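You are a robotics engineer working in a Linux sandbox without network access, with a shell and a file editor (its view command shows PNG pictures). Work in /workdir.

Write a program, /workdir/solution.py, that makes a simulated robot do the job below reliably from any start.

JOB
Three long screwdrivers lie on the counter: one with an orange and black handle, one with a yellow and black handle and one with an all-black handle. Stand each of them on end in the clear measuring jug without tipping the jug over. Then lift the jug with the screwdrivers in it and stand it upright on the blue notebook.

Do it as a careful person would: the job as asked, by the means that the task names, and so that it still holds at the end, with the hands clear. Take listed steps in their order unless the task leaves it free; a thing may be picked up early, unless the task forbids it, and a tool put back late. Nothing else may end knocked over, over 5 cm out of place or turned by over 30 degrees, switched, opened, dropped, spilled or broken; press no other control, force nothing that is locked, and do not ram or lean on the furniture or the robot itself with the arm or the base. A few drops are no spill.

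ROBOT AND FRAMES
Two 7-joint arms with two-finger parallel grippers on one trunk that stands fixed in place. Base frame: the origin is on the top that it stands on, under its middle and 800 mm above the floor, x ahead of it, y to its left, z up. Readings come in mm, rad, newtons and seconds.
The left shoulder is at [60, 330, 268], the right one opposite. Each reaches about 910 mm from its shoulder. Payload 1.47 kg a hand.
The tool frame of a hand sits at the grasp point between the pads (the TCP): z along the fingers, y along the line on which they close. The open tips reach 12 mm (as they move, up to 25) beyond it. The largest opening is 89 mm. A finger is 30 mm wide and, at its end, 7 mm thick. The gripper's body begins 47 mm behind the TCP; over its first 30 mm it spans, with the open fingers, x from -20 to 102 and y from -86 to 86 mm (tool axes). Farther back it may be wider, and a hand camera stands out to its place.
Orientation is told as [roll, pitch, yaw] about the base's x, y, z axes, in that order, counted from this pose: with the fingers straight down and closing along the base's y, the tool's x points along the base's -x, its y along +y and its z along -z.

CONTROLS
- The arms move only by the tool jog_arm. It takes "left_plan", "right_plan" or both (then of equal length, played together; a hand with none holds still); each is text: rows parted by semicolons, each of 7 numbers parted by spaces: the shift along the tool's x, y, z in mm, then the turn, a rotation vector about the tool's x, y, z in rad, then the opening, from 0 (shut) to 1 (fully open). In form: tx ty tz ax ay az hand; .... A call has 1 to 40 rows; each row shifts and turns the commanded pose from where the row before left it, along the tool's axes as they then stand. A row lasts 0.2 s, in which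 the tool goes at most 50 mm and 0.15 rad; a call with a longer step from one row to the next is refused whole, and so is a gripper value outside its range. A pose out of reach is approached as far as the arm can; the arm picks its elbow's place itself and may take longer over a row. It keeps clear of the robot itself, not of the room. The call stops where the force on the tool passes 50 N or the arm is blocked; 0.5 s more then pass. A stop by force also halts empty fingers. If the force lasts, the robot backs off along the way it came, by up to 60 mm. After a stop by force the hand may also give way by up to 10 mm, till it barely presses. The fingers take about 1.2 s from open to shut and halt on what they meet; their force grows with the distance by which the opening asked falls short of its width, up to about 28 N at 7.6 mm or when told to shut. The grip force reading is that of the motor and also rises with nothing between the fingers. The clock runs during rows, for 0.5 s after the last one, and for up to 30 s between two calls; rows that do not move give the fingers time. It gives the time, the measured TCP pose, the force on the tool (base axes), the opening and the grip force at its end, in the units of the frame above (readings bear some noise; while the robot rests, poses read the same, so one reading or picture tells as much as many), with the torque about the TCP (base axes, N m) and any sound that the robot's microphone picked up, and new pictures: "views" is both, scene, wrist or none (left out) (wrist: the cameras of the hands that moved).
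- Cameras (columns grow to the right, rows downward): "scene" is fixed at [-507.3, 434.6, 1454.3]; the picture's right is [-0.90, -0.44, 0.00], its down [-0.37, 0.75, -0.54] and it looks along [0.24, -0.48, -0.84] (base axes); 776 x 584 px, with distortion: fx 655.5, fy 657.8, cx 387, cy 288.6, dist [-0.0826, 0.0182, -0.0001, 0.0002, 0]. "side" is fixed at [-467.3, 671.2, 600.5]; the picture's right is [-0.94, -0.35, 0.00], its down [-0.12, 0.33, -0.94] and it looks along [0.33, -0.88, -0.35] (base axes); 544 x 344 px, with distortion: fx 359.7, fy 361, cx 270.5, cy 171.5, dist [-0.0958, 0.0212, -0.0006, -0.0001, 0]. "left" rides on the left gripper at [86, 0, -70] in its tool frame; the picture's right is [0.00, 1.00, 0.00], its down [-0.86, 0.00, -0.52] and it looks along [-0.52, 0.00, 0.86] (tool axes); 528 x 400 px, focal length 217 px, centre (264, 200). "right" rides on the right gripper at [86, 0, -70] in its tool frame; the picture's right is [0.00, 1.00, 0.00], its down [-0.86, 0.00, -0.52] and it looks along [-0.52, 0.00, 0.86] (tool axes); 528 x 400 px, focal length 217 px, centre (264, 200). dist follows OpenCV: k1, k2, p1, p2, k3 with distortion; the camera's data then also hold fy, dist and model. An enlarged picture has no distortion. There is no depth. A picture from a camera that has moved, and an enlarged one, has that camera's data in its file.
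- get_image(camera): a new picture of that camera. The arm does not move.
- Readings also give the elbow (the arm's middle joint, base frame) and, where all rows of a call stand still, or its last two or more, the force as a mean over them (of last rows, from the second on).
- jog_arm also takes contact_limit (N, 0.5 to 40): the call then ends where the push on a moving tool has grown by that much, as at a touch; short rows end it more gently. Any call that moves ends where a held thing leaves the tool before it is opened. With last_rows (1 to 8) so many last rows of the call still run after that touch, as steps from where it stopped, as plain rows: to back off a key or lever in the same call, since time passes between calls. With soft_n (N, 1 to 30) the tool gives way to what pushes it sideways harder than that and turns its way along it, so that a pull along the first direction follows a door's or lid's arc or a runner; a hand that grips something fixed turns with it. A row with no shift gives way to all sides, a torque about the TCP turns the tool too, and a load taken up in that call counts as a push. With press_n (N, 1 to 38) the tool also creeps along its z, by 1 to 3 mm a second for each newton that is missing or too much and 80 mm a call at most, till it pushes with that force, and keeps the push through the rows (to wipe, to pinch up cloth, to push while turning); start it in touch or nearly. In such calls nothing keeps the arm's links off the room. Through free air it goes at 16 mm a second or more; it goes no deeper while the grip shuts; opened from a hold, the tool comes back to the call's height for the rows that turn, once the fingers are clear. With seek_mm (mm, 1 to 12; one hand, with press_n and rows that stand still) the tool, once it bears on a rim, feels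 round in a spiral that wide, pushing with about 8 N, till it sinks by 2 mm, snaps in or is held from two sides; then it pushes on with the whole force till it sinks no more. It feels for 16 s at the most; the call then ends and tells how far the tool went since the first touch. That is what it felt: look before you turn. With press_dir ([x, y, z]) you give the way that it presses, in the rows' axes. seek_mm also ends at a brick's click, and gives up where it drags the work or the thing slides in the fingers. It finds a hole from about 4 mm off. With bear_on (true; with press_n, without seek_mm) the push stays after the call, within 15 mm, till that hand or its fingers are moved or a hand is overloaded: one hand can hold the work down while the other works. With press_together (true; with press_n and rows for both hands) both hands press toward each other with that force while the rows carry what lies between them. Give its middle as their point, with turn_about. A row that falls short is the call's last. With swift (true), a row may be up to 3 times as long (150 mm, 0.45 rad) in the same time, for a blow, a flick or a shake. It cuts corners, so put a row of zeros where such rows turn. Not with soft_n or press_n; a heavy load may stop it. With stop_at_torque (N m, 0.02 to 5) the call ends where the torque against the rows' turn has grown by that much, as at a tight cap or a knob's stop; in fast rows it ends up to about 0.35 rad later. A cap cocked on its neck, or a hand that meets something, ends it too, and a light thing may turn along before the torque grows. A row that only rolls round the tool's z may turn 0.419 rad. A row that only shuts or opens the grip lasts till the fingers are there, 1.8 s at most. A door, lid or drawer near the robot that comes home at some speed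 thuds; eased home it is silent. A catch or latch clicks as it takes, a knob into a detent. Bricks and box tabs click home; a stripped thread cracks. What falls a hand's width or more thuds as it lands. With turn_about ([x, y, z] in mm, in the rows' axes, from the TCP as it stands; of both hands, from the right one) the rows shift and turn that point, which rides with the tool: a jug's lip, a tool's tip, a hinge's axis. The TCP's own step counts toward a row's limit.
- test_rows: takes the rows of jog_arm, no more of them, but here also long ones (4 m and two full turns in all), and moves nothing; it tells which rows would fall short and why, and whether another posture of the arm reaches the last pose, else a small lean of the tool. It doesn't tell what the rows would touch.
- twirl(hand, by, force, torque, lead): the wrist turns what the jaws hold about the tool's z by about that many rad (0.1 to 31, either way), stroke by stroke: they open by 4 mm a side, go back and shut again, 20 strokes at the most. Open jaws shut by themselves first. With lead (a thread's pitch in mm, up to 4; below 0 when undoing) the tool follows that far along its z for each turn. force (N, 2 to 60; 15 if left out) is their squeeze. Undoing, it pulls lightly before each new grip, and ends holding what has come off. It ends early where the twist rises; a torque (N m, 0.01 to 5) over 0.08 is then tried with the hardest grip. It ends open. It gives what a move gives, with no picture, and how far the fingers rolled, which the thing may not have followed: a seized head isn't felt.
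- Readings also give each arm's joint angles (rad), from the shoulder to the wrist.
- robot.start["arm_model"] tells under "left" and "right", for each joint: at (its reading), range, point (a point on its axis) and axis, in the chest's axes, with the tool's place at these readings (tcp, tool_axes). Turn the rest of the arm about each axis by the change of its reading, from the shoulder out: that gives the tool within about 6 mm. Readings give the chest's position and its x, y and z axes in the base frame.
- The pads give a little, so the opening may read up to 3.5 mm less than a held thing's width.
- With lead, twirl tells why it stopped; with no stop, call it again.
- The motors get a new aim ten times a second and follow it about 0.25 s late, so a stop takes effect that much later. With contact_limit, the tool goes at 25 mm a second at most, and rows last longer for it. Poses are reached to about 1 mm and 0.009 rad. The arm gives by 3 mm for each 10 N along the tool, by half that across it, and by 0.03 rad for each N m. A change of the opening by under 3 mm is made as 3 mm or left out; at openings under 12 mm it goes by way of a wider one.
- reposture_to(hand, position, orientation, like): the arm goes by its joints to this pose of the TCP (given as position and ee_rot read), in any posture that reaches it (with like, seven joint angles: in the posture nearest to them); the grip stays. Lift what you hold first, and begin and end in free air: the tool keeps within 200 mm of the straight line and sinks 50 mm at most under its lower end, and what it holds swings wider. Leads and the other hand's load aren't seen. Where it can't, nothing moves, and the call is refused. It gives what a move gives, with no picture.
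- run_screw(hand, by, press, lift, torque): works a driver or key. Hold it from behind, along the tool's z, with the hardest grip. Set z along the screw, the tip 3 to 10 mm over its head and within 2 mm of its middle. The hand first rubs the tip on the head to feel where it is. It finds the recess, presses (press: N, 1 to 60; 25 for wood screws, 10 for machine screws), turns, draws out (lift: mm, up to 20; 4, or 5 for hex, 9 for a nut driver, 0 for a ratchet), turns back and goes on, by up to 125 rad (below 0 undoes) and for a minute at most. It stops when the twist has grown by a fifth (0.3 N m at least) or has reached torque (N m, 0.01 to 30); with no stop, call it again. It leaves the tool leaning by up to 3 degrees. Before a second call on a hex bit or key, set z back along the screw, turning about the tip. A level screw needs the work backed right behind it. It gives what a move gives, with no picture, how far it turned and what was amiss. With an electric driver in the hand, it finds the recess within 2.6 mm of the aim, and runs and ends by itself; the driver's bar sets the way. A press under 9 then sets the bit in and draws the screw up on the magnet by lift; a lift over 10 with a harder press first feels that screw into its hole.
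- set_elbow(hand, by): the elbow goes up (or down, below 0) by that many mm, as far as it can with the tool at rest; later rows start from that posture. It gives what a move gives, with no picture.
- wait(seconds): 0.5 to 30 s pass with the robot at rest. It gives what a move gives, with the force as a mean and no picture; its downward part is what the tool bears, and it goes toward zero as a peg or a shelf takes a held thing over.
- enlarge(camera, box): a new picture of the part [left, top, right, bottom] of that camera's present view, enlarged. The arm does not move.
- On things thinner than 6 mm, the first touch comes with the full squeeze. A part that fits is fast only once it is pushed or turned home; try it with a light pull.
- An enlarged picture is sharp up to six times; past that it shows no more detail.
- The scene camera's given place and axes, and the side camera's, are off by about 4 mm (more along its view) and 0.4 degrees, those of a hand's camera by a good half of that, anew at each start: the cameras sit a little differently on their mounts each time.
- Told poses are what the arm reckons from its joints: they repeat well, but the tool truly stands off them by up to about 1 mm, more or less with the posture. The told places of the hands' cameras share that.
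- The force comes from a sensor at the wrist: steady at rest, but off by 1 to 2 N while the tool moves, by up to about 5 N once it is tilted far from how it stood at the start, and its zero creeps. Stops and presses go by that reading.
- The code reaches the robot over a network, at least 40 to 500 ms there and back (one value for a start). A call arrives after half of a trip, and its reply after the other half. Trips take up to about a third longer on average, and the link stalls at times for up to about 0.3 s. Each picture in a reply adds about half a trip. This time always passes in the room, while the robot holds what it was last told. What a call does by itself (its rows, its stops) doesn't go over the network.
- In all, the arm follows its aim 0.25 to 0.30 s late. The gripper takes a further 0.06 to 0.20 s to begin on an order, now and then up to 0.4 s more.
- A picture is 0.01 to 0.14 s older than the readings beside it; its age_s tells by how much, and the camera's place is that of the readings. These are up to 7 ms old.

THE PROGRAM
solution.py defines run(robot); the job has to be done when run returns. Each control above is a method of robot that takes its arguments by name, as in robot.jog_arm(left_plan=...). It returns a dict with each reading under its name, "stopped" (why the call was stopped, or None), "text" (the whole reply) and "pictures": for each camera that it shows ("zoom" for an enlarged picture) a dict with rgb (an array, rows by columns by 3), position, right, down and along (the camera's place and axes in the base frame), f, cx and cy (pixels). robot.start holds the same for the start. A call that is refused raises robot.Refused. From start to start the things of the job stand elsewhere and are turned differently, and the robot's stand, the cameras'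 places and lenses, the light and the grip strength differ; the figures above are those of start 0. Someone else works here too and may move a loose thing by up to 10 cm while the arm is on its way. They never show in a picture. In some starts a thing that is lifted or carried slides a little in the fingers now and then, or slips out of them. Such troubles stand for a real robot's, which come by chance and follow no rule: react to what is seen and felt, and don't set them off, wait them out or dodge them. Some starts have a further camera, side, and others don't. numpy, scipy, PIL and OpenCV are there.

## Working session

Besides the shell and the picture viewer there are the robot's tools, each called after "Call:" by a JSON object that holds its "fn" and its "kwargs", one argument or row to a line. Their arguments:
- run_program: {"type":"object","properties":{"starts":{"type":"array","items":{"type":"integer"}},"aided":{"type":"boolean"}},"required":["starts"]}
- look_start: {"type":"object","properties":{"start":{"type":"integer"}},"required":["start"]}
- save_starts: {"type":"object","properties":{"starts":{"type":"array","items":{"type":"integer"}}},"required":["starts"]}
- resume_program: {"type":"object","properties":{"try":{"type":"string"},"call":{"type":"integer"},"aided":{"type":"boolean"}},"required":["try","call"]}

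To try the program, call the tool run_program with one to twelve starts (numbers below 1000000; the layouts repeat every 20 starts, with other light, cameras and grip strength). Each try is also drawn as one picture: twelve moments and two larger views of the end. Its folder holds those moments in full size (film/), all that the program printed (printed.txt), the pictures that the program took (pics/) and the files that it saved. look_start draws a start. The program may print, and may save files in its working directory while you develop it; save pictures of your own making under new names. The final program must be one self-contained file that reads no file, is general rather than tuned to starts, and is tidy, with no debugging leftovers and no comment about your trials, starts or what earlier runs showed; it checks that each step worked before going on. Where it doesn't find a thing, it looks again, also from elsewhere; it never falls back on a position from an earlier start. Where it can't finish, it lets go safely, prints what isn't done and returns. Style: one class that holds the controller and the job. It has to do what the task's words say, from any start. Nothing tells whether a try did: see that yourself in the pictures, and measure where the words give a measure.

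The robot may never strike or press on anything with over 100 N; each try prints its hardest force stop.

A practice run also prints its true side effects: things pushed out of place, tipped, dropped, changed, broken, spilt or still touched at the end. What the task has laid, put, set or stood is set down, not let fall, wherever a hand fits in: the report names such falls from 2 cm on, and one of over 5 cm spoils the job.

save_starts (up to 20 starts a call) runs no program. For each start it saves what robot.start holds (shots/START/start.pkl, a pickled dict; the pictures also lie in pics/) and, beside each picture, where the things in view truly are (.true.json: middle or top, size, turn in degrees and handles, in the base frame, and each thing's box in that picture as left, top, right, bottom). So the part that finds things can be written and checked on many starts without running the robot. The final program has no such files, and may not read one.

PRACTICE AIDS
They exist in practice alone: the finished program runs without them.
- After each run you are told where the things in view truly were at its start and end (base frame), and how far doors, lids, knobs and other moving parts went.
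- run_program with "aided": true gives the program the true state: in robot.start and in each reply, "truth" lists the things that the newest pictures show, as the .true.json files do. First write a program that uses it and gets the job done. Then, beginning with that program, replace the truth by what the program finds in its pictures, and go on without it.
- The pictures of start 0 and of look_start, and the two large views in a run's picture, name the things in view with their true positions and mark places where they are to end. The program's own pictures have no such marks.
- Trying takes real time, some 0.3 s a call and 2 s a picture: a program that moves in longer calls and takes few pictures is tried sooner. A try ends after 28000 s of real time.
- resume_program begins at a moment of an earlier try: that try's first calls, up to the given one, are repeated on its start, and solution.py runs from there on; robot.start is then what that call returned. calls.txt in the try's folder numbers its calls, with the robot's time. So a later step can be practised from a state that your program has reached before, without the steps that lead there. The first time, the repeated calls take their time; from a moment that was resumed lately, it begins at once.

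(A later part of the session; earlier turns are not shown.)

```bash
cd /workdir; python3 -c "
import pickle,json,numpy as np,cv2
for i in range(20):
    t=json.load(open(f'shots/{i}/pics/000_scene.true.json'))['things']
    print(i,' | '.join(f\"{x['name'][:5]} {x['centre'][0]:.0f},{x['centre'][1]:.0f},{x['centre'][2]:.0f} y{x.get('yaw')} t{x.get('tilt')}\" for x in t if 'yaw' in x), [x for x in t if 'yaw' not in x])
    print('    ',[ (x['name'][:3],x.get('size')) for x in t])
"; cat shots/2/pics/000_scene.true.json
```

```text
0 cross -320,-220,15 y0.0 t0 | measu -470,-516,73 y0.0 t0 | flat  -326,-359,15 y-96.0 t0 | nut d -111,-377,15 y-26.0 t0 | noteb -660,-620,7 y178.0 t0 []
     [('cro', [204.0, 34.0, 31.0]), ('mea', [173.0, 120.0, 145.0]), ('fla', [214.0, 34.0, 31.0]), ('nut', [229.0, 34.0, 30.0]), ('not', [155.0, 210.0, 13.0])]
1 cross -303,-198,15 y85.0 t0 | measu -465,-363,73 y119.0 t0 | flat  -189,-416,15 y-167.0 t0 | nut d -332,-656,15 y104.0 t0 | noteb -579,-634,7 y-75.0 t0 []
     [('cro', [204.0, 34.0, 31.0]), ('mea', [173.0, 120.0, 145.0]), ('fla', [214.0, 34.0, 31.0]), ('nut', [229.0, 34.0, 30.0]), ('not', [155.0, 210.0, 13.0])]
2 cross 297,206,15 y-118.0 t0 | measu 498,349,73 y-81.0 t0 | flat  300,340,15 y-180.0 t0 | nut d 185,444,15 y-171.0 t0 | noteb 503,697,7 y82.0 t0 | 60 wa 480,100,96 y-180.0 t0 | shut  210,-190,146 y-90.0 t0 | shut  439,-190,146 y-90.0 t0 | test  211,39,19 y-35.0 t90 | shut  211,-71,19 y173.0 t90 | test  480,100,34 y-180.0 t0 [{'name': 'test lamp cord', 'centre': [190.0, 98.0, 24.0], 'corners': [[424.0, 100.0, 14.0], [424.0, 100.0, 14.0], [73.0, 205.0, 4.0], [48.0, 62.0, 12.0]], 'top_z': 63.0, 'box': [555, 255, 732, 432]}, {'name': 'shut inverter power switch', 'centre': [171.0, -230.0, 109.0], 'handles': [[166.0, -230.0, 100.0],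 [169.0, -230.0, 118.0]], 'moves': 'turns', 'axis': [0.0, -1.0, 0.0], 'pivot': [174.0, -230.0, 108.0], 'now': -11.0, 'shut_open': [-11.0, 11.0]}]
     [('cro', [204.0, 34.0, 31.0]), ('mea', [173.0, 120.0, 145.0]), ('fla', [214.0, 34.0, 31.0]), ('nut', [229.0, 34.0, 30.0]), ('not', [155.0, 210.0, 13.0]), ('60 ', [60.0, 60.0, 104.0]), ('shu', [8.0, 8.0, 12.0]), ('shu', [8.0, 8.0, 12.0]), ('tes', [38.0, 43.0, 46.0]), ('tes', None), ('shu', [38.0, 43.0, 46.0]), ('tes', [110.0, 110.0, 68.0]), ('shu', None)]
3 cross 320,220,15 y-180.0 t0 | measu 520,405,73 y-90.0 t0 | flat  295,305,15 y-8.0 t0 | nut d 60,491,15 y149.0 t0 | noteb 621,714,7 y-74.0 t0 | 60 wa 480,100,96 y-180.0 t0 | shut  210,-190,146 y-90.0 t0 | test  211,39,19 y-35.0 t90 | shut  211,-71,19 y173.0 t90 | test  480,100,34 y-180.0 t0 | count 610,162,70 y-90.0 t0 [{'name': 'test lamp cord', 'centre': [190.0, 98.0, 24.0], 'corners': [[424.0, 100.0, 14.0], [424.0, 100.0, 14.0], [73.0, 205.0, 4.0], [48.0, 62.0, 12.0]], 'top_z': 63.0, 'box': [473, 235, 625, 369]}, {'name': 'shut inverter power switch', 'centre': [171.0, -230.0, 109.0], 'handles': [[166.0, -230.0, 100.0], [169.0, -230.0, 118.0]], 'moves': 'turns', 'axis': [0.0, -1.0, 0.0], 'pivot': [174.0, -230.0, 108.0], 'now': -11.0, 'shut_open': [-11.0, 11.0]}]
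     [('cro', [204.0, 34.0, 31.0]), ('mea', [173.0, 120.0, 145.0]), ('fla', [214.0, 34.0, 31.0]), ('nut', [229.0, 34.0, 30.0]), ('not', [155.0, 210.0, 13.0]), ('60 ', [60.0, 60.0, 104.0]), ('shu', [8.0, 8.0, 12.0]), ('tes', [38.0, 43.0, 46.0]), ('tes', None), ('shu', [38.0, 43.0, 46.0]), ('tes', [110.0, 110.0, 68.0]), ('shu', None), ('cou', [26.0, 46.0, 33.0])]
4 cross 310,159,15 y140.0 t3 | measu 520,405,73 y-90.0 t0 | flat  382,363,15 y-86.0 t0 | nut d 178,557,15 y42.0 t0 | noteb 419,664,7 y165.0 t0 | 60 wa 480,100,96 y-180.0 t0 | shut  210,-190,146 y-90.0 t0 | test  211,39,19 y-42.0 t90 | shut  211,-71,19 y173.0 t90 | test  480,100,34 y-180.0 t0 [{'name': 'test lamp cord', 'centre': [351.0, 73.0, 5.0], 'corners': [[341.0, -72.0, 4.0], [432.0, -7.0, 3.0], [353.0, 228.0, 3.0], [243.0, 50.0, 19.0]], 'top_z': 20.0, 'box': [242, 414, 369, 595]}, {'name': 'shut inverter power switch', 'centre': [171.0, -230.0, 109.0], 'handles': [[166.0, -230.0, 100.0], [169.0, -230.0, 118.0]], 'moves': 'turns', 'axis': [0.0, -1.0, 0.0], 'pivot': [174.0, -230.0, 108.0], 'now': -11.0, 'shut_open': [-11.0, 11.0]}]
     [('cro', [204.0, 34.0, 31.0]), ('mea', [173.0, 120.0, 145.0]), ('fla', [214.0, 34.0, 31.0]), ('nut', [229.0, 34.0, 30.0]), ('not', [155.0, 210.0, 13.0]), ('60 ', [60.0, 60.0, 104.0]), ('shu', [8.0, 8.0, 12.0]), ('tes', [38.0, 43.0, 46.0]), ('tes', None), ('shu', [38.0, 43.0, 46.0]), ('tes', [110.0, 110.0, 68.0]), ('shu', None)]
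5 cross -292,-93,17 y177.0 t1 | measu -520,-355,73 y90.0 t0 | flat  -118,-289,15 y13.0 t0 | nut d -300,-658,15 y-90.0 t1 | noteb -571,-647,7 y59.0 t0 []
     [('cro', [204.0, 34.0, 31.0]), ('mea', [173.0, 120.0, 145.0]), ('fla', [214.0, 34.0, 31.0]), ('nut', [229.0, 34.0, 30.0]), ('not', [155.0, 210.0, 13.0])]
6 cross 362,-295,15 y102.0 t4 | measu 520,5,73 y-90.0 t0 | flat  175,-89,15 y0.0 t0 | nut d 336,86,15 y32.0 t0 | noteb 592,267,7 y-170.0 t0 | 60 wa 480,-300,96 y180.0 t0 | count 610,-238,70 y-90.0 t0 | test  480,-300,34 y180.0 t0 []
     [('cro', [204.0, 34.0, 31.0]), ('mea', [173.0, 120.0, 145.0]), ('fla', [214.0, 34.0, 31.0]), ('nut', [229.0, 34.0, 30.0]), ('not', [155.0, 210.0, 13.0]), ('60 ', [60.0, 60.0, 104.0]), ('cou', [26.0, 46.0, 33.0]), ('tes', [110.0, 110.0, 68.0])]
7 cross 261,53,15 y-170.0 t99 | measu 520,305,73 y-90.0 t0 | flat  163,227,15 y-11.0 t0 | nut d 90,506,15 y-65.0 t0 | noteb 615,582,7 y-74.0 t0 | 60 wa 480,0,96 y180.0 t0 | test  211,-61,19 y-161.0 t90 | test  480,0,34 y180.0 t0 | count 610,62,70 y-90.0 t0 | shut  211,-171,19 y173.0 t90 [{'name': 'test lamp cord', 'centre': [335.0, -22.0, 6.0], 'corners': [[314.0, -163.0, 3.0], [407.0, -109.0, 4.0], [335.0, 133.0, 5.0], [243.0, -50.0, 19.0]], 'top_z': 20.0, 'box': [281, 413, 408, 592]}]
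     [('cro', [204.0, 34.0, 31.0]), ('mea', [173.0, 120.0, 145.0]), ('fla', [214.0, 34.0, 31.0]), ('nut', [229.0, 34.0, 30.0]), ('not', [155.0, 210.0, 13.0]), ('60 ', [60.0, 60.0, 104.0]), ('tes', None), ('tes', [38.0, 43.0, 46.0]), ('tes', [110.0, 110.0, 68.0]), ('cou', [26.0, 46.0, 33.0]), ('shu', [38.0, 43.0, 46.0])]
8 cross 286,159,16 y27.0 t1 | measu 469,537,73 y-4.0 t0 | flat  402,324,15 y-4.0 t0 | nut d 264,481,15 y-43.0 t0 | noteb 660,620,7 y-2.0 t0 | 60 wa 480,100,96 y180.0 t0 | shut  210,-190,146 y-90.0 t0 | test  211,39,19 y-155.0 t90 | shut  211,-71,19 y173.0 t90 | test  480,100,34 y180.0 t0 [{'name': 'test lamp cord', 'centre': [333.0, 84.0, 5.0], 'corners': [[379.0, -29.0, 3.0], [424.0, 100.0, 14.0], [298.0, 234.0, 3.0], [281.0, -37.0, 3.0]], 'top_z': 20.0, 'box': [301, 426, 433, 595]}, {'name': 'shut inverter power switch', 'centre': [171.0, -230.0, 109.0], 'handles': [[166.0, -230.0, 100.0], [169.0, -230.0, 118.0]], 'moves': 'turns', 'axis': [0.0, -1.0, 0.0], 'pivot': [174.0, -230.0, 108.0], 'now': -11.0, 'shut_open': [-11.0, 11.0]}]
     [('cro', [204.0, 34.0, 31.0]), ('mea', [173.0, 120.0, 145.0]), ('fla', [214.0, 34.0, 31.0]), ('nut', [229.0, 34.0, 30.0]), ('not', [155.0, 210.0, 13.0]), ('60 ', [60.0, 60.0, 104.0]), ('shu', [8.0, 8.0, 12.0]), ('tes', [38.0, 43.0, 46.0]), ('tes', None), ('shu', [38.0, 43.0, 46.0]), ('tes', [110.0, 110.0, 68.0]), ('shu', None)]
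9 cross 320,170,15 y180.0 t0 | measu 520,355,73 y-90.0 t0 | flat  300,290,15 y180.0 t0 | nut d 300,450,15 y180.0 t0 | noteb 660,570,7 y-2.0 t0 | 60 wa 480,50,96 y-180.0 t0 | shut  209,-240,146 y-90.0 t0 []
     [('cro', [204.0, 34.0, 31.0]), ('mea', [173.0, 120.0, 145.0]), ('fla', [214.0, 34.0, 31.0]), ('nut', [229.0, 34.0, 30.0]), ('not', [155.0, 210.0, 13.0]), ('60 ', [60.0, 60.0, 104.0]), ('shu', [8.0, 8.0, 12.0])]
10 cross 314,45,15 y-98.0 t0 | measu 504,124,73 y-3.0 t0 | flat  139,156,15 y36.0 t0 | nut d 370,257,15 y-19.0 t0 | noteb 578,476,7 y51.0 t0 | 60 wa 480,-100,96 y180.0 t0 | count 610,-38,70 y-90.0 t0 | test  480,-100,34 y180.0 t0 | test  198,-142,19 y-142.0 t90 [{'name': 'test lamp cord', 'centre': [350.0, -154.0, 5.0], 'corners': [[464.0, -269.0, 3.0], [480.0, -182.0, 5.0], [252.0, -29.0, 3.0], [230.0, -155.0, 19.0]], 'top_z': 20.0, 'box': [250, 475, 409, 592]}]
     [('cro', [204.0, 34.0, 31.0]), ('mea', [173.0, 120.0, 145.0]), ('fla', [214.0, 34.0, 31.0]), ('nut', [229.0, 34.0, 30.0]), ('not', [155.0, 210.0, 13.0]), ('60 ', [60.0, 60.0, 104.0]), ('cou', [26.0, 46.0, 33.0]), ('tes', [110.0, 110.0, 68.0]), ('tes', None), ('tes', [38.0, 43.0, 46.0])]
11 cross 227,204,15 y-107.0 t0 | measu 446,361,73 y-125.0 t0 | flat  140,432,15 y170.0 t0 | nut d 78,591,15 y139.0 t0 | noteb 501,665,7 y21.0 t0 | 60 wa 480,100,96 y180.0 t0 | shut  210,-190,146 y-90.0 t0 | shut  439,-190,146 y-90.0 t0 | test  211,39,19 y-8.0 t90 | shut  211,-71,19 y173.0 t90 | test  480,100,34 y180.0 t0 | count 610,162,70 y-90.0 t0 [{'name': 'test lamp cord', 'centre': [332.0, 84.0, 5.0], 'corners': [[378.0, -29.0, 3.0], [424.0, 100.0, 14.0], [297.0, 233.0, 6.0], [280.0, -37.0, 3.0]], 'top_z': 20.0, 'box': [426, 302, 556, 353]}, {'name': 'shut inverter power switch', 'centre': [171.0, -230.0,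 109.0], 'handles': [[166.0, -230.0, 100.0], [169.0, -230.0, 118.0]], 'moves': 'turns', 'axis': [0.0, -1.0, 0.0], 'pivot': [174.0, -230.0, 108.0], 'now': -11.0, 'shut_open': [-11.0, 11.0], 'box': [659, 320, 668, 333]}]
     [('cro', [204.0, 34.0, 31.0]), ('mea', [173.0, 120.0, 145.0]), ('fla', [214.0, 34.0, 31.0]), ('nut', [229.0, 34.0, 30.0]), ('not', [155.0, 210.0, 13.0]), ('60 ', [60.0, 60.0, 104.0]), ('shu', [8.0, 8.0, 12.0]), ('shu', [8.0, 8.0, 12.0]), ('tes', [38.0, 43.0, 46.0]), ('tes', None), ('shu', [38.0, 43.0, 46.0]), ('tes', [110.0, 110.0, 68.0]), ('shu', None), ('cou', [26.0, 46.0, 33.0])]
12 cross 294,216,15 y38.0 t0 | measu 449,463,73 y-146.0 t0 | flat  136,420,15 y180.0 t0 | nut d 432,618,15 y178.0 t0 | noteb 660,620,7 y-2.0 t0 | 60 wa 480,100,96 y-180.0 t0 | shut  209,-190,146 y-90.0 t0 | test  211,39,19 y-37.0 t90 | shut  210,-71,19 y173.0 t90 | test  480,100,34 y-180.0 t0 [{'name': 'test lamp cord', 'centre': [187.0, 91.0, 24.0], 'corners': [[424.0, 100.0, 14.0], [424.0, 100.0, 14.0], [64.0, 191.0, 4.0], [39.0, 61.0, 13.0]], 'top_z': 63.0, 'box': [460, 208, 652, 328]}, {'name': 'shut inverter power switch', 'centre': [171.0, -230.0, 109.0], 'handles': [[166.0, -230.0, 100.0], [169.0, -230.0, 118.0]], 'moves': 'turns', 'axis': [0.0, -1.0, 0.0], 'pivot': [174.0, -230.0, 108.0], 'now': -11.0, 'shut_open': [-11.0, 11.0], 'box': [653, 119, 662, 135]}]
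     [('cro', [204.0, 34.0, 31.0]), ('mea', [173.0, 120.0, 145.0]), ('fla', [214.0, 34.0, 31.0]), ('nut', [229.0, 34.0, 30.0]), ('not', [155.0, 210.0, 13.0]), ('60 ', [60.0, 60.0, 104.0]), ('shu', [8.0, 8.0, 12.0]), ('tes', [38.0, 43.0, 46.0]), ('tes', None), ('shu', [38.0, 43.0, 46.0]), ('shu', None), ('tes', [110.0, 110.0, 68.0])]
13 cross 351,155,16 y100.0 t4 | measu 520,405,73 y-90.0 t0 | flat  314,388,15 y-9.0 t0 | nut d 130,624,15 y-173.0 t0 | noteb 515,646,7 y101.0 t0 | 60 wa 480,100,96 y180.0 t0 | shut  210,-190,146 y-90.0 t0 | shut  439,-190,146 y-90.0 t0 | test  211,39,19 y-25.0 t90 []
     [('cro', [204.0, 34.0, 31.0]), ('mea', [173.0, 120.0, 145.0]), ('fla', [214.0, 34.0, 31.0]), ('nut', [229.0, 34.0, 30.0]), ('not', [155.0, 210.0, 13.0]), ('60 ', [60.0, 60.0, 104.0]), ('shu', [8.0, 8.0, 12.0]), ('shu', [8.0, 8.0, 12.0]), ('tes', [38.0, 43.0, 46.0])]
14 cross 273,176,19 y-179.0 t4 | measu 495,520,73 y-92.0 t0 | flat  264,287,15 y-170.0 t0 | nut d 347,544,15 y-80.0 t0 | noteb 511,708,7 y-92.0 t0 | 60 wa 480,100,96 y180.0 t0 | shut  439,-190,146 y-90.0 t0 | test  480,100,34 y180.0 t0 | count 610,162,70 y-90.0 t0 | test  210,39,19 y-162.0 t90 | shut  211,-71,19 y167.0 t90 | shut  324,-320,88 y-90.0 t0 [{'name': 'test lamp cord', 'centre': [341.0, 72.0, 7.0], 'corners': [[338.0, -76.0, 13.0], [425.0, -4.0, 4.0], [329.0, 230.0, 3.0], [243.0, 50.0, 19.0]], 'top_z': 20.0, 'box': [271, 454, 409, 592]}, {'name': 'right counter socket switch', 'centre': [671.0, 8.0, 58.0], 'handles': [[662.0, 8.0, 63.0], [680.0, 8.0, 60.0]], 'moves': 'turns', 'axis': [0.0, -1.0, 0.0], 'pivot': [670.0, 8.0, 55.0], 'now': -11.0, 'shut_open': [-11.0, 11.0]}, {'name': 'left counter socket switch', 'centre': [671.0, 85.0, 58.0], 'handles': [[662.0, 85.0, 63.0], [680.0, 85.0, 60.0]], 'moves':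 'turns', 'axis': [0.0, -1.0, 0.0], 'pivot': [670.0, 85.0, 55.0], 'now': -11.0, 'shut_open': [-11.0, 11.0]}]
     [('cro', [204.0, 34.0, 31.0]), ('mea', [173.0, 120.0, 145.0]), ('fla', [214.0, 34.0, 31.0]), ('nut', [229.0, 34.0, 30.0]), ('not', [155.0, 210.0, 13.0]), ('60 ', [60.0, 60.0, 104.0]), ('shu', [8.0, 8.0, 12.0]), ('tes', None), ('tes', [110.0, 110.0, 68.0]), ('cou', [26.0, 46.0, 33.0]), ('tes', [38.0, 43.0, 46.0]), ('shu', [38.0, 43.0, 46.0]), ('rig', None), ('shu', [310.0, 243.0, 119.0]), ('lef', None)]
15 cross 289,209,15 y-154.0 t0 | measu 520,405,73 y-90.0 t0 | flat  320,453,15 y-80.0 t0 | nut d 96,494,15 y-36.0 t0 | noteb 557,637,7 y30.0 t0 | 60 wa 480,100,96 y-180.0 t0 | shut  210,-190,146 y-90.0 t0 | test  211,39,19 y-35.0 t90 | shut  211,-71,19 y173.0 t90 | test  480,100,34 y-180.0 t0 | count 610,162,70 y-90.0 t0 [{'name': 'test lamp cord', 'centre': [190.0, 98.0, 24.0], 'corners': [[424.0, 100.0, 14.0], [424.0, 100.0, 14.0], [73.0, 205.0, 4.0], [48.0, 62.0, 12.0]], 'top_z': 63.0, 'box': [491, 245, 617, 385]}, {'name': 'shut inverter power switch', 'centre': [171.0, -230.0, 109.0], 'handles': [[166.0, -230.0, 100.0], [169.0, -230.0, 118.0]], 'moves': 'turns', 'axis': [0.0, -1.0, 0.0], 'pivot': [174.0, -230.0, 108.0], 'now': -11.0, 'shut_open': [-11.0, 11.0]}]
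     [('cro', [204.0, 34.0, 31.0]), ('mea', [173.0, 120.0, 145.0]), ('fla', [214.0, 34.0, 31.0]), ('nut', [229.0, 34.0, 30.0]), ('not', [155.0, 210.0, 13.0]), ('60 ', [60.0, 60.0, 104.0]), ('shu', [8.0, 8.0, 12.0]), ('tes', [38.0, 43.0, 46.0]), ('tes', None), ('shu', [38.0, 43.0, 46.0]), ('tes', [110.0, 110.0, 68.0]), ('shu', None), ('cou', [26.0, 46.0, 33.0])]
16 cross 287,-225,16 y18.0 t1 | measu 447,46,73 y173.0 t0 | flat  229,-106,15 y5.0 t0 | nut d 359,298,15 y44.0 t0 | noteb 618,250,7 y121.0 t0 | 60 wa 480,-300,96 y180.0 t0 | count 610,-238,70 y-90.0 t0 []
     [('cro', [204.0, 34.0, 31.0]), ('mea', [173.0, 120.0, 145.0]), ('fla', [214.0, 34.0, 31.0]), ('nut', [229.0, 34.0, 30.0]), ('not', [155.0, 210.0, 13.0]), ('60 ', [60.0, 60.0, 104.0]), ('cou', [26.0, 46.0, 33.0])]
17 cross 290,147,17 y3.0 t1 | measu 520,405,73 y-90.0 t0 | flat  334,292,15 y14.0 t0 | nut d 112,645,15 y-62.0 t0 | noteb 575,627,7 y-1.0 t0 | 60 wa 480,100,96 y180.0 t0 | shut  439,-190,146 y-90.0 t0 | test  480,100,34 y180.0 t0 | shut  210,-190,146 y-90.0 t0 | count 610,162,70 y-90.0 t0 | test  211,39,19 y-106.0 t90 | shut  211,-71,19 y173.0 t90 [{'name': 'test lamp cord', 'centre': [335.0, 87.0, 5.0], 'corners': [[382.0, -25.0, 3.0], [424.0, 100.0, 14.0], [298.0, 233.0, 3.0], [285.0, -35.0, 3.0]], 'top_z': 20.0, 'box': [317, 391, 423, 511]}, {'name': 'left counter socket switch', 'centre': [671.0, 85.0, 58.0], 'handles': [[662.0, 85.0, 63.0], [680.0, 85.0, 60.0]], 'moves': 'turns', 'axis': [0.0, -1.0, 0.0], 'pivot': [670.0, 85.0, 55.0], 'now': -11.0, 'shut_open': [-11.0, 11.0], 'box': [562, 458, 579, 471]}, {'name': 'right counter socket switch', 'centre': [671.0, 8.0, 58.0], 'handles': [[662.0, 8.0, 63.0], [680.0, 8.0, 60.0]], 'moves': 'turns', 'axis': [0.0, -1.0, 0.0], 'pivot': [670.0, 8.0, 55.0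], 'now': -11.0, 'shut_open': [-11.0, 11.0], 'box': [560, 494, 579, 507]}, {'name': 'shut inverter power switch', 'centre': [171.0, -230.0, 109.0], 'handles': [[166.0, -230.0, 100.0], [169.0, -230.0, 118.0]], 'moves': 'turns', 'axis': [0.0, -1.0, 0.0], 'pivot': [174.0, -230.0, 108.0], 'now': -11.0, 'shut_open': [-11.0, 11.0]}]
     [('cro', [204.0, 34.0, 31.0]), ('mea', [173.0, 120.0, 145.0]), ('fla', [214.0, 34.0, 31.0]), ('nut', [229.0, 34.0, 30.0]), ('not', [155.0, 210.0, 13.0]), ('60 ', [60.0, 60.0, 104.0]), ('shu', [8.0, 8.0, 12.0]), ('tes', [110.0, 110.0, 68.0]), ('tes', None), ('shu', [8.0, 8.0, 12.0]), ('cou', [26.0, 46.0, 33.0]), ('tes', [38.0, 43.0, 46.0]), ('shu', [38.0, 43.0, 46.0]), ('lef', None), ('rig', None), ('shu', None)]
18 cross 297,-240,16 y159.0 t4 | measu 500,34,73 y92.0 t0 | flat  148,-120,15 y175.0 t0 | nut d 355,186,15 y-172.0 t0 | noteb 652,281,7 y5.0 t0 | 60 wa 480,-300,96 y180.0 t0 | count 610,-238,70 y-90.0 t0 | test  480,-300,34 y180.0 t0 [{'name': 'test lamp cord', 'centre': [342.0, -326.0, 5.0], 'corners': [[335.0, -471.0, 3.0], [420.0, -405.0, 3.0], [335.0, -172.0, 3.0], [243.0, -350.0, 19.0]], 'top_z': 20.0, 'box': [290, 439, 428, 592]}]
     [('cro', [204.0, 34.0, 31.0]), ('mea', [173.0, 120.0, 145.0]), ('fla', [214.0, 34.0, 31.0]), ('nut', [229.0, 34.0, 30.0]), ('not', [155.0, 210.0, 13.0]), ('60 ', [60.0, 60.0, 104.0]), ('cou', [26.0, 46.0, 33.0]), ('tes', [110.0, 110.0, 68.0]), ('tes', None)]
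19 cross 305,66,11 y16.0 t166 | measu 520,305,73 y-90.0 t0 | flat  194,190,15 y-167.0 t0 | nut d 194,603,15 y129.0 t0 | noteb 580,567,7 y80.0 t0 | 60 wa 480,0,96 y180.0 t0 | test  211,-61,19 y15.0 t90 | test  480,0,34 y180.0 t0 | count 610,62,70 y-90.0 t0 | shut  211,-171,19 y169.0 t90 [{'name': 'test lamp cord', 'centre': [337.0, -23.0, 7.0], 'corners': [[325.0, -170.0, 13.0], [414.0, -111.0, 6.0], [327.0, 136.0, 11.0], [243.0, -50.0, 19.0]], 'top_z': 20.0, 'box': [305, 427, 453, 595]}]
     [('cro', [204.0, 34.0, 31.0]), ('mea', [173.0, 120.0, 145.0]), ('fla', [214.0, 34.0, 31.0]), ('nut', [229.0, 34.0, 30.0]), ('not', [155.0, 210.0, 13.0]), ('60 ', [60.0, 60.0, 104.0]), ('tes', None), ('tes', [38.0, 43.0, 46.0]), ('tes', [110.0, 110.0, 68.0]), ('cou', [26.0, 46.0, 33.0]), ('shu', [38.0, 43.0, 46.0])]
{"time_s": 0.0, "things": [{"name": "cross screwdriver", "centre": [297.0, 206.0, 15.0], "size": [204.0, 34.0, 31.0], "yaw": -118.0, "tilt": 0, "foot_top_z": [0.0, 31.0], "handles": [[323.0, 256.0, 15.0]], "box": [494, 315, 591, 336]}, {"name": "measuring jug", "centre": [498.0, 349.0, 73.0], "size": [173.0, 120.0, 145.0], "yaw": -81.0, "tilt": 0, "foot_top_z": [0.0, 145.0], "handles": [[512.0, 269.0, 80.0]], "box": [379, 205, 462, 311]}, {"name": "flat screwdriver", "centre": [300.0, 340.0, 15.0], "size": [214.0, 34.0, 31.0], "yaw": -180.0, "tilt": 0, "foot_top_z": [0.0, 31.0], "handles": [[360.0, 340.0, 15.0]], "box": [447, 306, 530, 409]}, {"name": "nut driver", "centre": [185.0, 444.0, 15.0], "size": [229.0, 34.0, 30.0], "yaw": -171.0, "tilt": 0, "foot_top_z": [0.0, 30.0], "handles": [[252.0, 454.0, 15.0]], "box": [421, 381, 536, 500]}, {"name": "notebook", "centre": [503.0, 697.0, 7.0], "size": [155.0, 210.0, 13.0], "yaw": 82.0, "tilt": 0, "foot_top_z": [0.0, 13.0],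 "box": [176, 301, 299, 430]}, {"name": "60 watt test bulb", "centre": [480.0, 100.0, 96.0], "size": [60.0, 60.0, 104.0], "yaw": -180.0, "tilt": 0, "foot_top_z": [45.0, 148.0], "box": [529, 177, 563, 220]}, {"name": "shut inverter's cover screw", "centre": [210.0, -190.0, 146.0], "size": [8.0, 8.0, 12.0], "yaw": -90.0, "tilt": 0, "foot_top_z": [140.0, 152.0]}, {"name": "shut inverter's cover screw", "centre": [439.0, -190.0, 146.0], "size": [8.0, 8.0, 12.0], "yaw": -90.0, "tilt": 0, "foot_top_z": [140.0, 152.0]}, {"name": "test lamp's white plug", "centre": [211.0, 39.0, 19.0], "size": [38.0, 43.0, 46.0], "yaw": -35.0, "tilt": 90, "foot_top_z": [0.0, 38.0]}, {"name": "test lamp cord", "centre": [190.0, 98.0, 24.0], "corners": [[424.0, 100.0, 14.0], [424.0, 100.0, 14.0], [73.0, 205.0, 4.0], [48.0, 62.0, 12.0]], "top_z": 63.0, "box": [555, 255, 732, 432]}, {"name": "shut inverter's mains plug", "centre": [211.0, -71.0, 19.0], "size": [38.0, 43.0, 46.0], "yaw": 173.0, "tilt": 90, "foot_top_z": [0.0, 38.0]}, {"name": "test lamp", "centre": [480.0, 100.0, 34.0], "size": [110.0, 110.0, 68.0], "yaw": -180.0, "tilt": 0, "foot_top_z": [0.0, 68.0], "box": [496, 208, 579, 270]}, {"name": "shut inverter power switch", "centre": [171.0, -230.0, 109.0], "handles": [[166.0, -230.0, 100.0], [169.0, -230.0, 118.0]], "moves": "turns", "axis": [0.0, -1.0, 0.0], "pivot": [174.0, -230.0, 108.0], "now": -11.0, "shut_open": [-11.0, 11.0]}]}
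```

```bash
cd /workdir; python3 -c "
import pickle,json,numpy as np,cv2
np.set_printoptions(precision=3,suppress=True,linewidth=200)
for i in range(20):
    s=pickle.load(open(f'shots/{i}/start.pkl','rb'))
    p=s['pictures']['left']; q=s['pictures']['side']
    print(i,p['position']-np.array(s['left_position']),p['along'],p['f'],p['rgb'].shape[:2],'dist' in p, '| side',q['position'].round(),q['f'],'|',s['left_joint angles'], s['left_finger_gap'])
print(s['arm_model']['left']['axis'][0],s['arm_model']['right']['axis'][0])
ims=[]
for i in [2,3,4,6,7,12,14,17,19]:
    s=pickle.load(open(f'shots/{i}/start.pkl','rb'))
    ims.append(s['pictures']['left']['rgb'][...,::-1])
cv2.imwrite('my/a.png',np.vstack([np.hstack(ims[k:k+3]) for k in (0,3,6)]))
"
```

```text
0 [-86.    0.6  70.1] [ 0.518  0.001 -0.856] 217.1 (400, 528) False | side [-467.  671.  600.] 359.7 | [0.738, 0.063, 0.113, 1.658, -0.007, 1.421, -2.29] 88.8
1 [-85.7  -0.8  70. ] [ 0.516  0.001 -0.857] 217.1 (400, 528) False | side [-212. 1028.  766.] 428.4 | [0.578, 0.18, 0.134, 1.421, -0.023, 1.545, -2.431] 88.7
2 [-86.2  -0.9  70.1] [ 0.517 -0.001 -0.856] 217.1 (400, 528) False | side [ 373. -561.  392.] 410.5 | [-0.946, -0.335, 0.426, 1.864, 0.136, 1.583, 2.602] 88.7
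3 [-85.4  -0.8  70.2] [ 0.517 -0.    -0.856] 217.1 (400, 528) False | side [ 358. -563.  655.] 428.4 | [-0.932, -0.529, 0.421, 1.916, 0.209, 1.712, 2.608] 88.8
4 [-85.   -0.3  70. ] [ 0.519  0.001 -0.855] 217.1 (400, 528) False | side [ 425. -531.  562.] 388.3 | [-0.613, -0.431, 0.065, 2.007, 0.026, 1.566, 2.587] 88.8
5 [-85.2  -0.7  70. ] [ 0.519  0.002 -0.855] 217.1 (400, 528) False | side [-372.  807.  437.] 428.4 | [0.784, -0.052, 0.19, 1.679, 0.009, 1.515, -2.169] 88.8
6 [-86.1   0.7  70.1] [ 0.517 -0.001 -0.856] 217.1 (400, 528) False | side [  415. -1282.   796.] 428.4 | [0.511, -0.457, -0.023, 1.899, -0.01, 1.702, -2.653] 88.9
7 [-85.3  -0.7  70. ] [ 0.516 -0.    -0.857] 217.1 (400, 528) False | side [-1362.   411.   907.] 428.4 | [-0.929, -0.478, 0.476, 1.993, 0.213, 1.58, 2.644] 88.8
8 [-86.3   0.3  69.9] [ 0.518 -0.002 -0.855] 217.1 (400, 528) False | side [-1217.   551.   817.] 428.4 | [-1.056, -0.482, 0.37, 1.881, 0.171, 1.712, 2.438] 88.9
9 [-85.4   0.6  70.1] [ 0.518  0.002 -0.855] 217.1 (400, 528) False | side [ 331. -946.  484.] 428.4 | [-0.85, -0.625, 0.321, 2.122, 0.185, 1.618, 2.564] 88.7
10 [-85.8   0.9  70.4] [ 0.517 -0.    -0.856] 217.1 (400, 528) False | side [  185. -1058.   531.] 428.4 | [-0.99, -0.62, 0.384, 2.018, 0.222, 1.705, 2.499] 88.8
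11 [-86.2   0.5  69.8] [ 0.519  0.004 -0.855] 217.1 (400, 528) False | side [ 477. -615.  424.] 428.4 | [-0.934, -0.363, 0.44, 1.892, 0.148, 1.578, 2.621] 88.9
12 [-85.6   0.9  70.1] [ 0.515 -0.002 -0.857] 217.1 (400, 528) False | side [-1342.   527.   659.] 428.4 | [-0.922, -0.504, 0.475, 2.009, 0.223, 1.59, 2.648] 88.7
13 [-86.2  -0.4  70. ] [ 0.516 -0.    -0.857] 217.1 (400, 528) False | side [ 465. -624.  481.] 426.5 | [-0.974, -0.417, 0.271, 2.012, 0.108, 1.534, 2.412] 88.8
14 [-85.9   0.5  70.2] [ 0.518 -0.001 -0.855] 217.1 (400, 528) False | side [ 573. -905.  523.] 428.4 | [-0.937, -0.552, 0.463, 1.881, 0.241, 1.759, 2.653] 88.8
15 [-85.4  -0.8  70.6] [ 0.514  0.001 -0.858] 217.1 (400, 528) False | side [ 620. -486.  650.] 428.4 | [-0.922, -0.702, 0.489, 2.171, 0.305, 1.611, 2.618] 88.8
16 [-84.9  -0.5  70.2] [ 0.518 -0.001 -0.855] 217.1 (400, 528) False | side [  318. -1272.   457.] 428.4 | [0.536, -0.396, -0.019, 1.803, -0.009, 1.735, -2.627] 88.8
17 [-86.7  -0.1  69.9] [ 0.519 -0.003 -0.855] 217.1 (400, 528) False | side [-1035.   466.   488.] 428.4 | [-0.719, -0.632, 0.213, 1.88, 0.133, 1.878, 2.634] 89.0
18 [-85.4  -0.1  69.9] [ 0.518 -0.001 -0.855] 217.1 (400, 528) False | side [  179. -1295.   527.] 428.4 | [0.841, -0.361, -0.216, 1.803, -0.077, 1.689, -2.513] 88.9
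19 [-85.8   0.6  70. ] [ 0.517  0.002 -0.856] 217.1 (400, 528) False | side [  423. -1305.   849.] 428.4 | [-0.635, -0.454, 0.086, 1.962, 0.037, 1.632, 2.585] 88.9
[0.0, 0.0, -1.0] [0.0, 0.0, 1.0]
```

View /workdir/my/a.png

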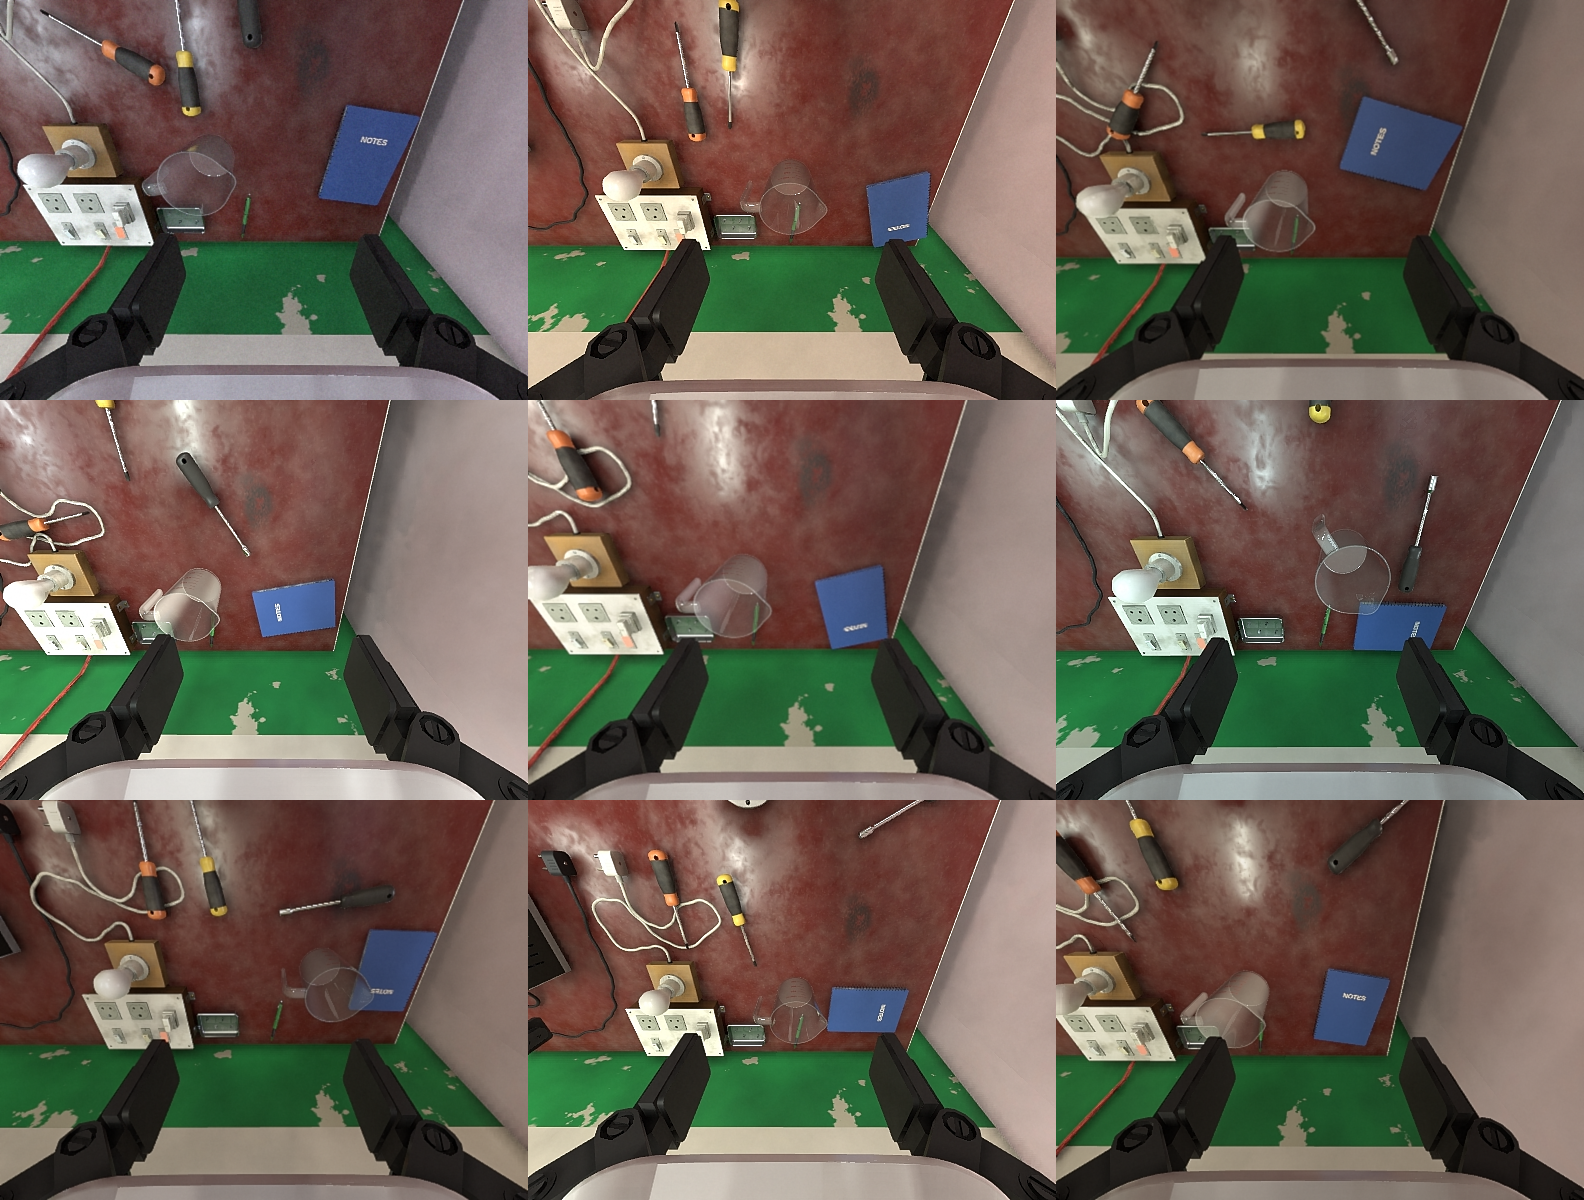

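```bash
cd /workdir; mkdir -p dev
cat > dev/base.py <<'EOF'
import numpy as np, cv2, pickle
from scipy.spatial.transform import Rotation as Rot
R0 = np.diag([-1.0, 1.0, -1.0])
np.set_printoptions(precision=3, suppress=True, linewidth=200)
def unit(v):
    v = np.asarray(v, float); return v / np.linalg.norm(v)
def frame(z, x):
    z = unit(z); x = np.asarray(x, float); x = unit(x - z * (x @ z))
    return np.column_stack([x, np.cross(z, x), z])
def rpy(R):
    return Rot.from_matrix(R @ R0).as_euler('xyz')
class Base:
    def __init__(s, robot):
        s.r = robot; s.last = robot.start; s.open = {'left': 1.0, 'right': 1.0}; s.n = 0
        s.truth = {t['name']: t for t in robot.start.get('truth', [])} if isinstance(robot.start.get('truth'), list) else {}
    def take(s, rep):
        if 'left_position' in rep: s.last = rep
        t = rep.get('truth')
        if t:
            if isinstance(t, dict): t = t['things']
            for x in t: s.truth[x['name']] = x
        return rep
    def pose(s, h):
        return np.array(s.last[h + '_position'], float), Rot.from_euler('xyz', s.last[h + '_ee_rot']).as_matrix() @ R0
    def rows(s, h, way, step=40, turn=0.12, grip=None):
        p, R = s.pose(h); out = []
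        g = s.open[h] if grip is None else grip
        for q, Q in way:
            q = np.asarray(q, float); Q = R if Q is None else Q
            w = Rot.from_matrix(R.T @ Q).as_rotvec()
            n = int(max(1, np.ceil(np.linalg.norm(q - p) / step), np.ceil(np.linalg.norm(w) / turn)))
            d = (q - p) / n; dR = Rot.from_rotvec(w / n).as_matrix()
            for i in range(n):
                out.append([*(R.T @ d), *(w / n), g]); R = R @ dR
            p = q
        return out
    def jog(s, h, rows, **k):
        for i in range(0, len(rows), 40):
            txt = '; '.join(' '.join('%.4f' % v for v in r) for r in rows[i:i + 40])
            rep = s.take(s.r.jog_arm(**{h + '_plan': txt}, **k))
            if rep['stopped']: print('STOP', rep['stopped']); break
        s.open[h] = rows[-1][6]
        return rep
    def move(s, h, p, R=None, step=40, turn=0.12, grip=None, **k):
        rep = s.jog(h, s.rows(h, [(p, R)], step, turn, grip), **k)
        q, Q = s.pose(h)
        print('move', np.array(p), 'err', q - p, 'rot', 0 if R is None else round(float(np.linalg.norm(Rot.from_matrix(Q.T @ R).as_rotvec())), 3), 'q', s.last[h + '_joint angles'], 'F', s.last[h + '_wrist_force'], 'T', s.last[h + '_torque'], 'gap', s.last[h + '_finger_gap'])
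        return rep
    def grip(s, h, g):
        rep = s.jog(h, [[0, 0, 0, 0, 0, 0, g]])
        print('grip', g, s.last[h + '_finger_gap'], s.last[h + '_grip_force'], 'F', s.last[h + '_wrist_force'])
        return rep
    def save(s, name, pic):
        pickle.dump(dict(pic=pic, truth=dict(s.truth), last={k: v for k, v in s.last.items() if k not in ('pictures', 'truth')}), open(name + '.pkl', 'wb'))
    def shot(s, cam, name):
        rep = s.take(s.r.get_image(camera=cam)); s.save(name, rep['pictures'][cam]); return rep['pictures'][cam]
    def zoom(s, cam, pic, P, half, name):
        d = np.asarray(P) - pic['position']; z = d @ pic['along']
        u = pic['cx'] + pic['f'] * (d @ pic['right']) / z; v = pic['cy'] + pic['f'] * (d @ pic['down']) / z
        r = half * pic['f'] / z; H, W = pic['rgb'].shape[:2]
        box = [int(max(0, u - r * 1.32)), int(max(0, v - r)), int(min(W, u + r * 1.32)), int(min(H, v + r))]
        rep = s.take(s.r.enlarge(camera=cam, box=box)); z = rep['pictures']['zoom']; s.save(name, z)
        print('zoom', name, box, z['rgb'].shape, z['f'], z['cx'], z['cy'], z['along'], pic['along'])
        return z
EOF
cat > dev/e1.py <<'EOF'
def run(robot):
    b = Base(robot); h = 'left'
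    print(type(robot.start.get('truth')), str(robot.start.get('truth'))[:300])
    b.take(robot.start)
    P = robot.start['pictures']
    jug = np.array(b.truth['measuring jug']['centre'])
    b.zoom('side', P['side'], jug, 110, 'jug_side')
    b.zoom('scene', P['scene'], jug, 110, 'jug_scene')
    # side view of jug with wrist camera
    along = np.array([1, 0, -0.25])
    def cam_pose(C, along, down):
        a = unit(along); d = unit(np.asarray(down) - a * (a @ down)); r = np.cross(d, a)
        Rc = np.column_stack([r, d, a]); Tc = np.column_stack([[0, 1, 0], [-0.8556, 0, -0.5176], [-0.5176, 0, 0.8556]])
        R = Rot.from_matrix(Rc @ Tc.T).as_matrix()
        return np.asarray(C) - R @ [86, 0, -70], R
    p, R = cam_pose([jug[0], jug[1] + 15, 420], [0, 0, -1], [1, 0, 0])
    b.move(h, p, R)
    pic = b.shot(h, 'top'); b.zoom(h, pic, jug + [0, 0, 60], 100, 'jug_top')
    t = b.truth['flat screwdriver']; H = np.array(t['handles'][0])
    p, R = cam_pose([300, 290, 260], [0, 0, -1], [1, 0, 0])
    b.move(h, p, R)
    pic = b.shot(h, 'sd'); b.zoom(h, pic, t['centre'], 125, 'flat_top')
    b.zoom(h, pic, b.truth['nut driver']['centre'], 125, 'nut_top')
    b.zoom(h, pic, b.truth['cross screwdriver']['centre'], 125, 'cross_top')
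    for name in ['flat screwdriver', 'nut driver', 'cross screwdriver']:
        H = np.array(b.truth[name]['handles'][0])
        b.move(h, H + [0, 0, 100], R0, grip=0.65)
        f0 = b.take(robot.wait(seconds=1)); print('empty', f0[h + '_wrist_force'], f0[h + '_torque'])
        b.move(h, H + [0, 0, 15], R0)
        b.move(h, H + [0, 0, -10], R0, step=5, contact_limit=4)
        print(b.last['text'])
        p, _ = b.pose(h)
        b.move(h, p + [0, 0, 8], R0)
        b.grip(h, 0)
        p, _ = b.pose(h)
        b.move(h, H + [0, 0, 100], R0)
        f0 = b.take(robot.wait(seconds=1)); print(name, f0[h + '_wrist_force'], f0[h + '_torque'])
        if name[0] == 'f':
            pic = b.shot(h, 'held'); pic = b.shot('side', 'held_side'); b.zoom('side', pic, b.pose(h)[0] + [0, 0, 90], 160, 'hand_side')
        b.move(h, p, R0)
        b.grip(h, 0.65)
        b.move(h, H + [0, 0, 100], R0)
EOF
cat dev/base.py dev/e1.py > solution.py
```

```text
(no output)
```

Call:
{"fn": "run_program", "kwargs": {
  "starts": [9],
  "aided": true
}}

```text
start 9: the program ran to its end; ended at 54 s after 46 calls; force stops 0; side effects: none; picture: runs/002_start9/film.png
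truly, at the start (base frame, mm): cross screwdriver middle [320.0, 170.0, 15.0], turned 180.0 degrees; measuring jug middle [520.0, 355.0, 73.0], turned -90.0 degrees; flat screwdriver middle [300.0, 290.0, 15.0], turned 180.0 degrees; nut driver middle [300.0, 450.0, 15.0], turned 180.0 degrees; notebook middle [660.0, 570.0, 7.0], turned -2.0 degrees; 60 watt test bulb middle [480.0, 50.0, 96.0], turned -180.0 degrees; shut inverter's cover screw middle [209.0, -240.0, 146.0], turned -90.0 degrees
truly, at the end (base frame, mm): 
 F [0.0, 0.1, 0.2]
move [368. 450. 115.] err [ 0.1 -0.4  0.1] rot 0.007 q [1.82, 0.492, -2.161, 2.67, 0.55, 0.838, 2.351] F [-0.1, -0.3, 0.5] T [0.03, 0.0, 0.02] gap 58.0
move [377. 170. 115.] err [-0.3  0.2  0.6] rot 0.004 q [2.278, 0.75, -1.838, 2.546, 0.862, 1.04, 2.955] F [-0.2, 0.3, 0.2] T [-0.05, 0.0, 0.0] gap 58.0
empty [0.2, 0.1, 0.0] [-0.02, 0.04, 0.01]
move [377. 170.  30.] err [-0.1 -1.   0.1] rot 0.002 q [2.019, 0.744, -1.445, 2.567, 1.115, 0.845, 2.822] F [0.1, -0.1, 0.3] T [0.02, 0.02, 0.01] gap 58.0
STOP stopped in row 4 (left hand): the force on the tool changed by as much as was asked; the commanded pose now lies on the row's line, as far along as the tool got
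move [377. 170.   5.] err [ 0.7 -0.5 16.5] rot 0.003 q [1.986, 0.745, -1.4, 2.566, 1.145, 0.824, 2.805] F [0.3, 0.0, 0.4] T [-0.01, 0.03, 0.01] gap 58.0
clock: 44.5
left_position: [377.7, 169.5, 21.5]
left_ee_rot: [0.0, -0.002, -0.002]
left_wrist_force: [0.3, 0.0, 0.4]
left_torque: [-0.01, 0.03, 0.01]
left_finger_gap: 58.0
left_grip_force: 0.2
left_joint angles: [1.986, 0.745, -1.4, 2.566, 1.145, 0.824, 2.805]
left_elbow: [25.0, 120.9, 477.0]
right_position: [319.5, 26.2, 456.7]
right_ee_rot: [0.0, 0.0, -0.002]
right_wrist_force: [0.0, 0.0, 0.1]
right_torque: [0.0, 0.01, 0.01]
right_finger_gap: 88.7
right_grip_force: 0.1
right_joint angles: [0.833, -0.033, 0.105, 1.412, 0.003, 1.761, -2.203]
right_elbow: [85.1, -295.1, 563.1]
left joints allow a turn about the tool's z of: [6.283, -0.349]
chest position: [-0.2, -0.0, 267.9]
chest axes: [[1.0, 0.0, 0.0], [0.0, 1.0, 0.0], [0.0, 0.0, 1.0]]
stopped in row 4 (left hand): the force on the tool changed by as much as was asked; the commanded pose now lies on the row's line, as far along as the tool got
move [377.7 169.5  29.5] err [-0.8  0.6  0. ] rot 0.011 q [2.011, 0.738, -1.442, 2.567, 1.115, 0.846, 2.826] F [0.1, 0.0, 0.1] T [0.01, 0.02, 0.01] gap 58.0
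grip 0 33.7 28.4 F [0.1, -0.1, 0.3]
move [377. 170. 115.] err [-0.6  0.2  0.4] rot 0.004 q [2.258, 0.796, -1.829, 2.545, 0.901, 1.073, 2.927] F [0.1, -0.1, -0.8] T [0.01, -0.02, 0.0] gap 33.7
cross screwdriver [0.0, 0.0, -0.7] [0.0, -0.03, 0.0]
move [377.  170.1  29.5] err [ 0.4 -0.8  0.2] rot 0.004 q [2.014, 0.735, -1.443, 2.569, 1.115, 0.84, 2.819] F [0.0, 0.0, -0.7] T [-0.02, -0.03, 0.0] gap 33.7
grip 0.65 57.6 0.1 F [0.1, 0.1, 0.3]
move [377. 170. 115.] err [-0.1 -0.2  0.8] rot 0.004 q [2.267, 0.778, -1.834, 2.545, 0.887, 1.059, 2.936] F [0.1, -0.1, -0.1] T [0.03, 0.03, 0.01] gap 57.6
```

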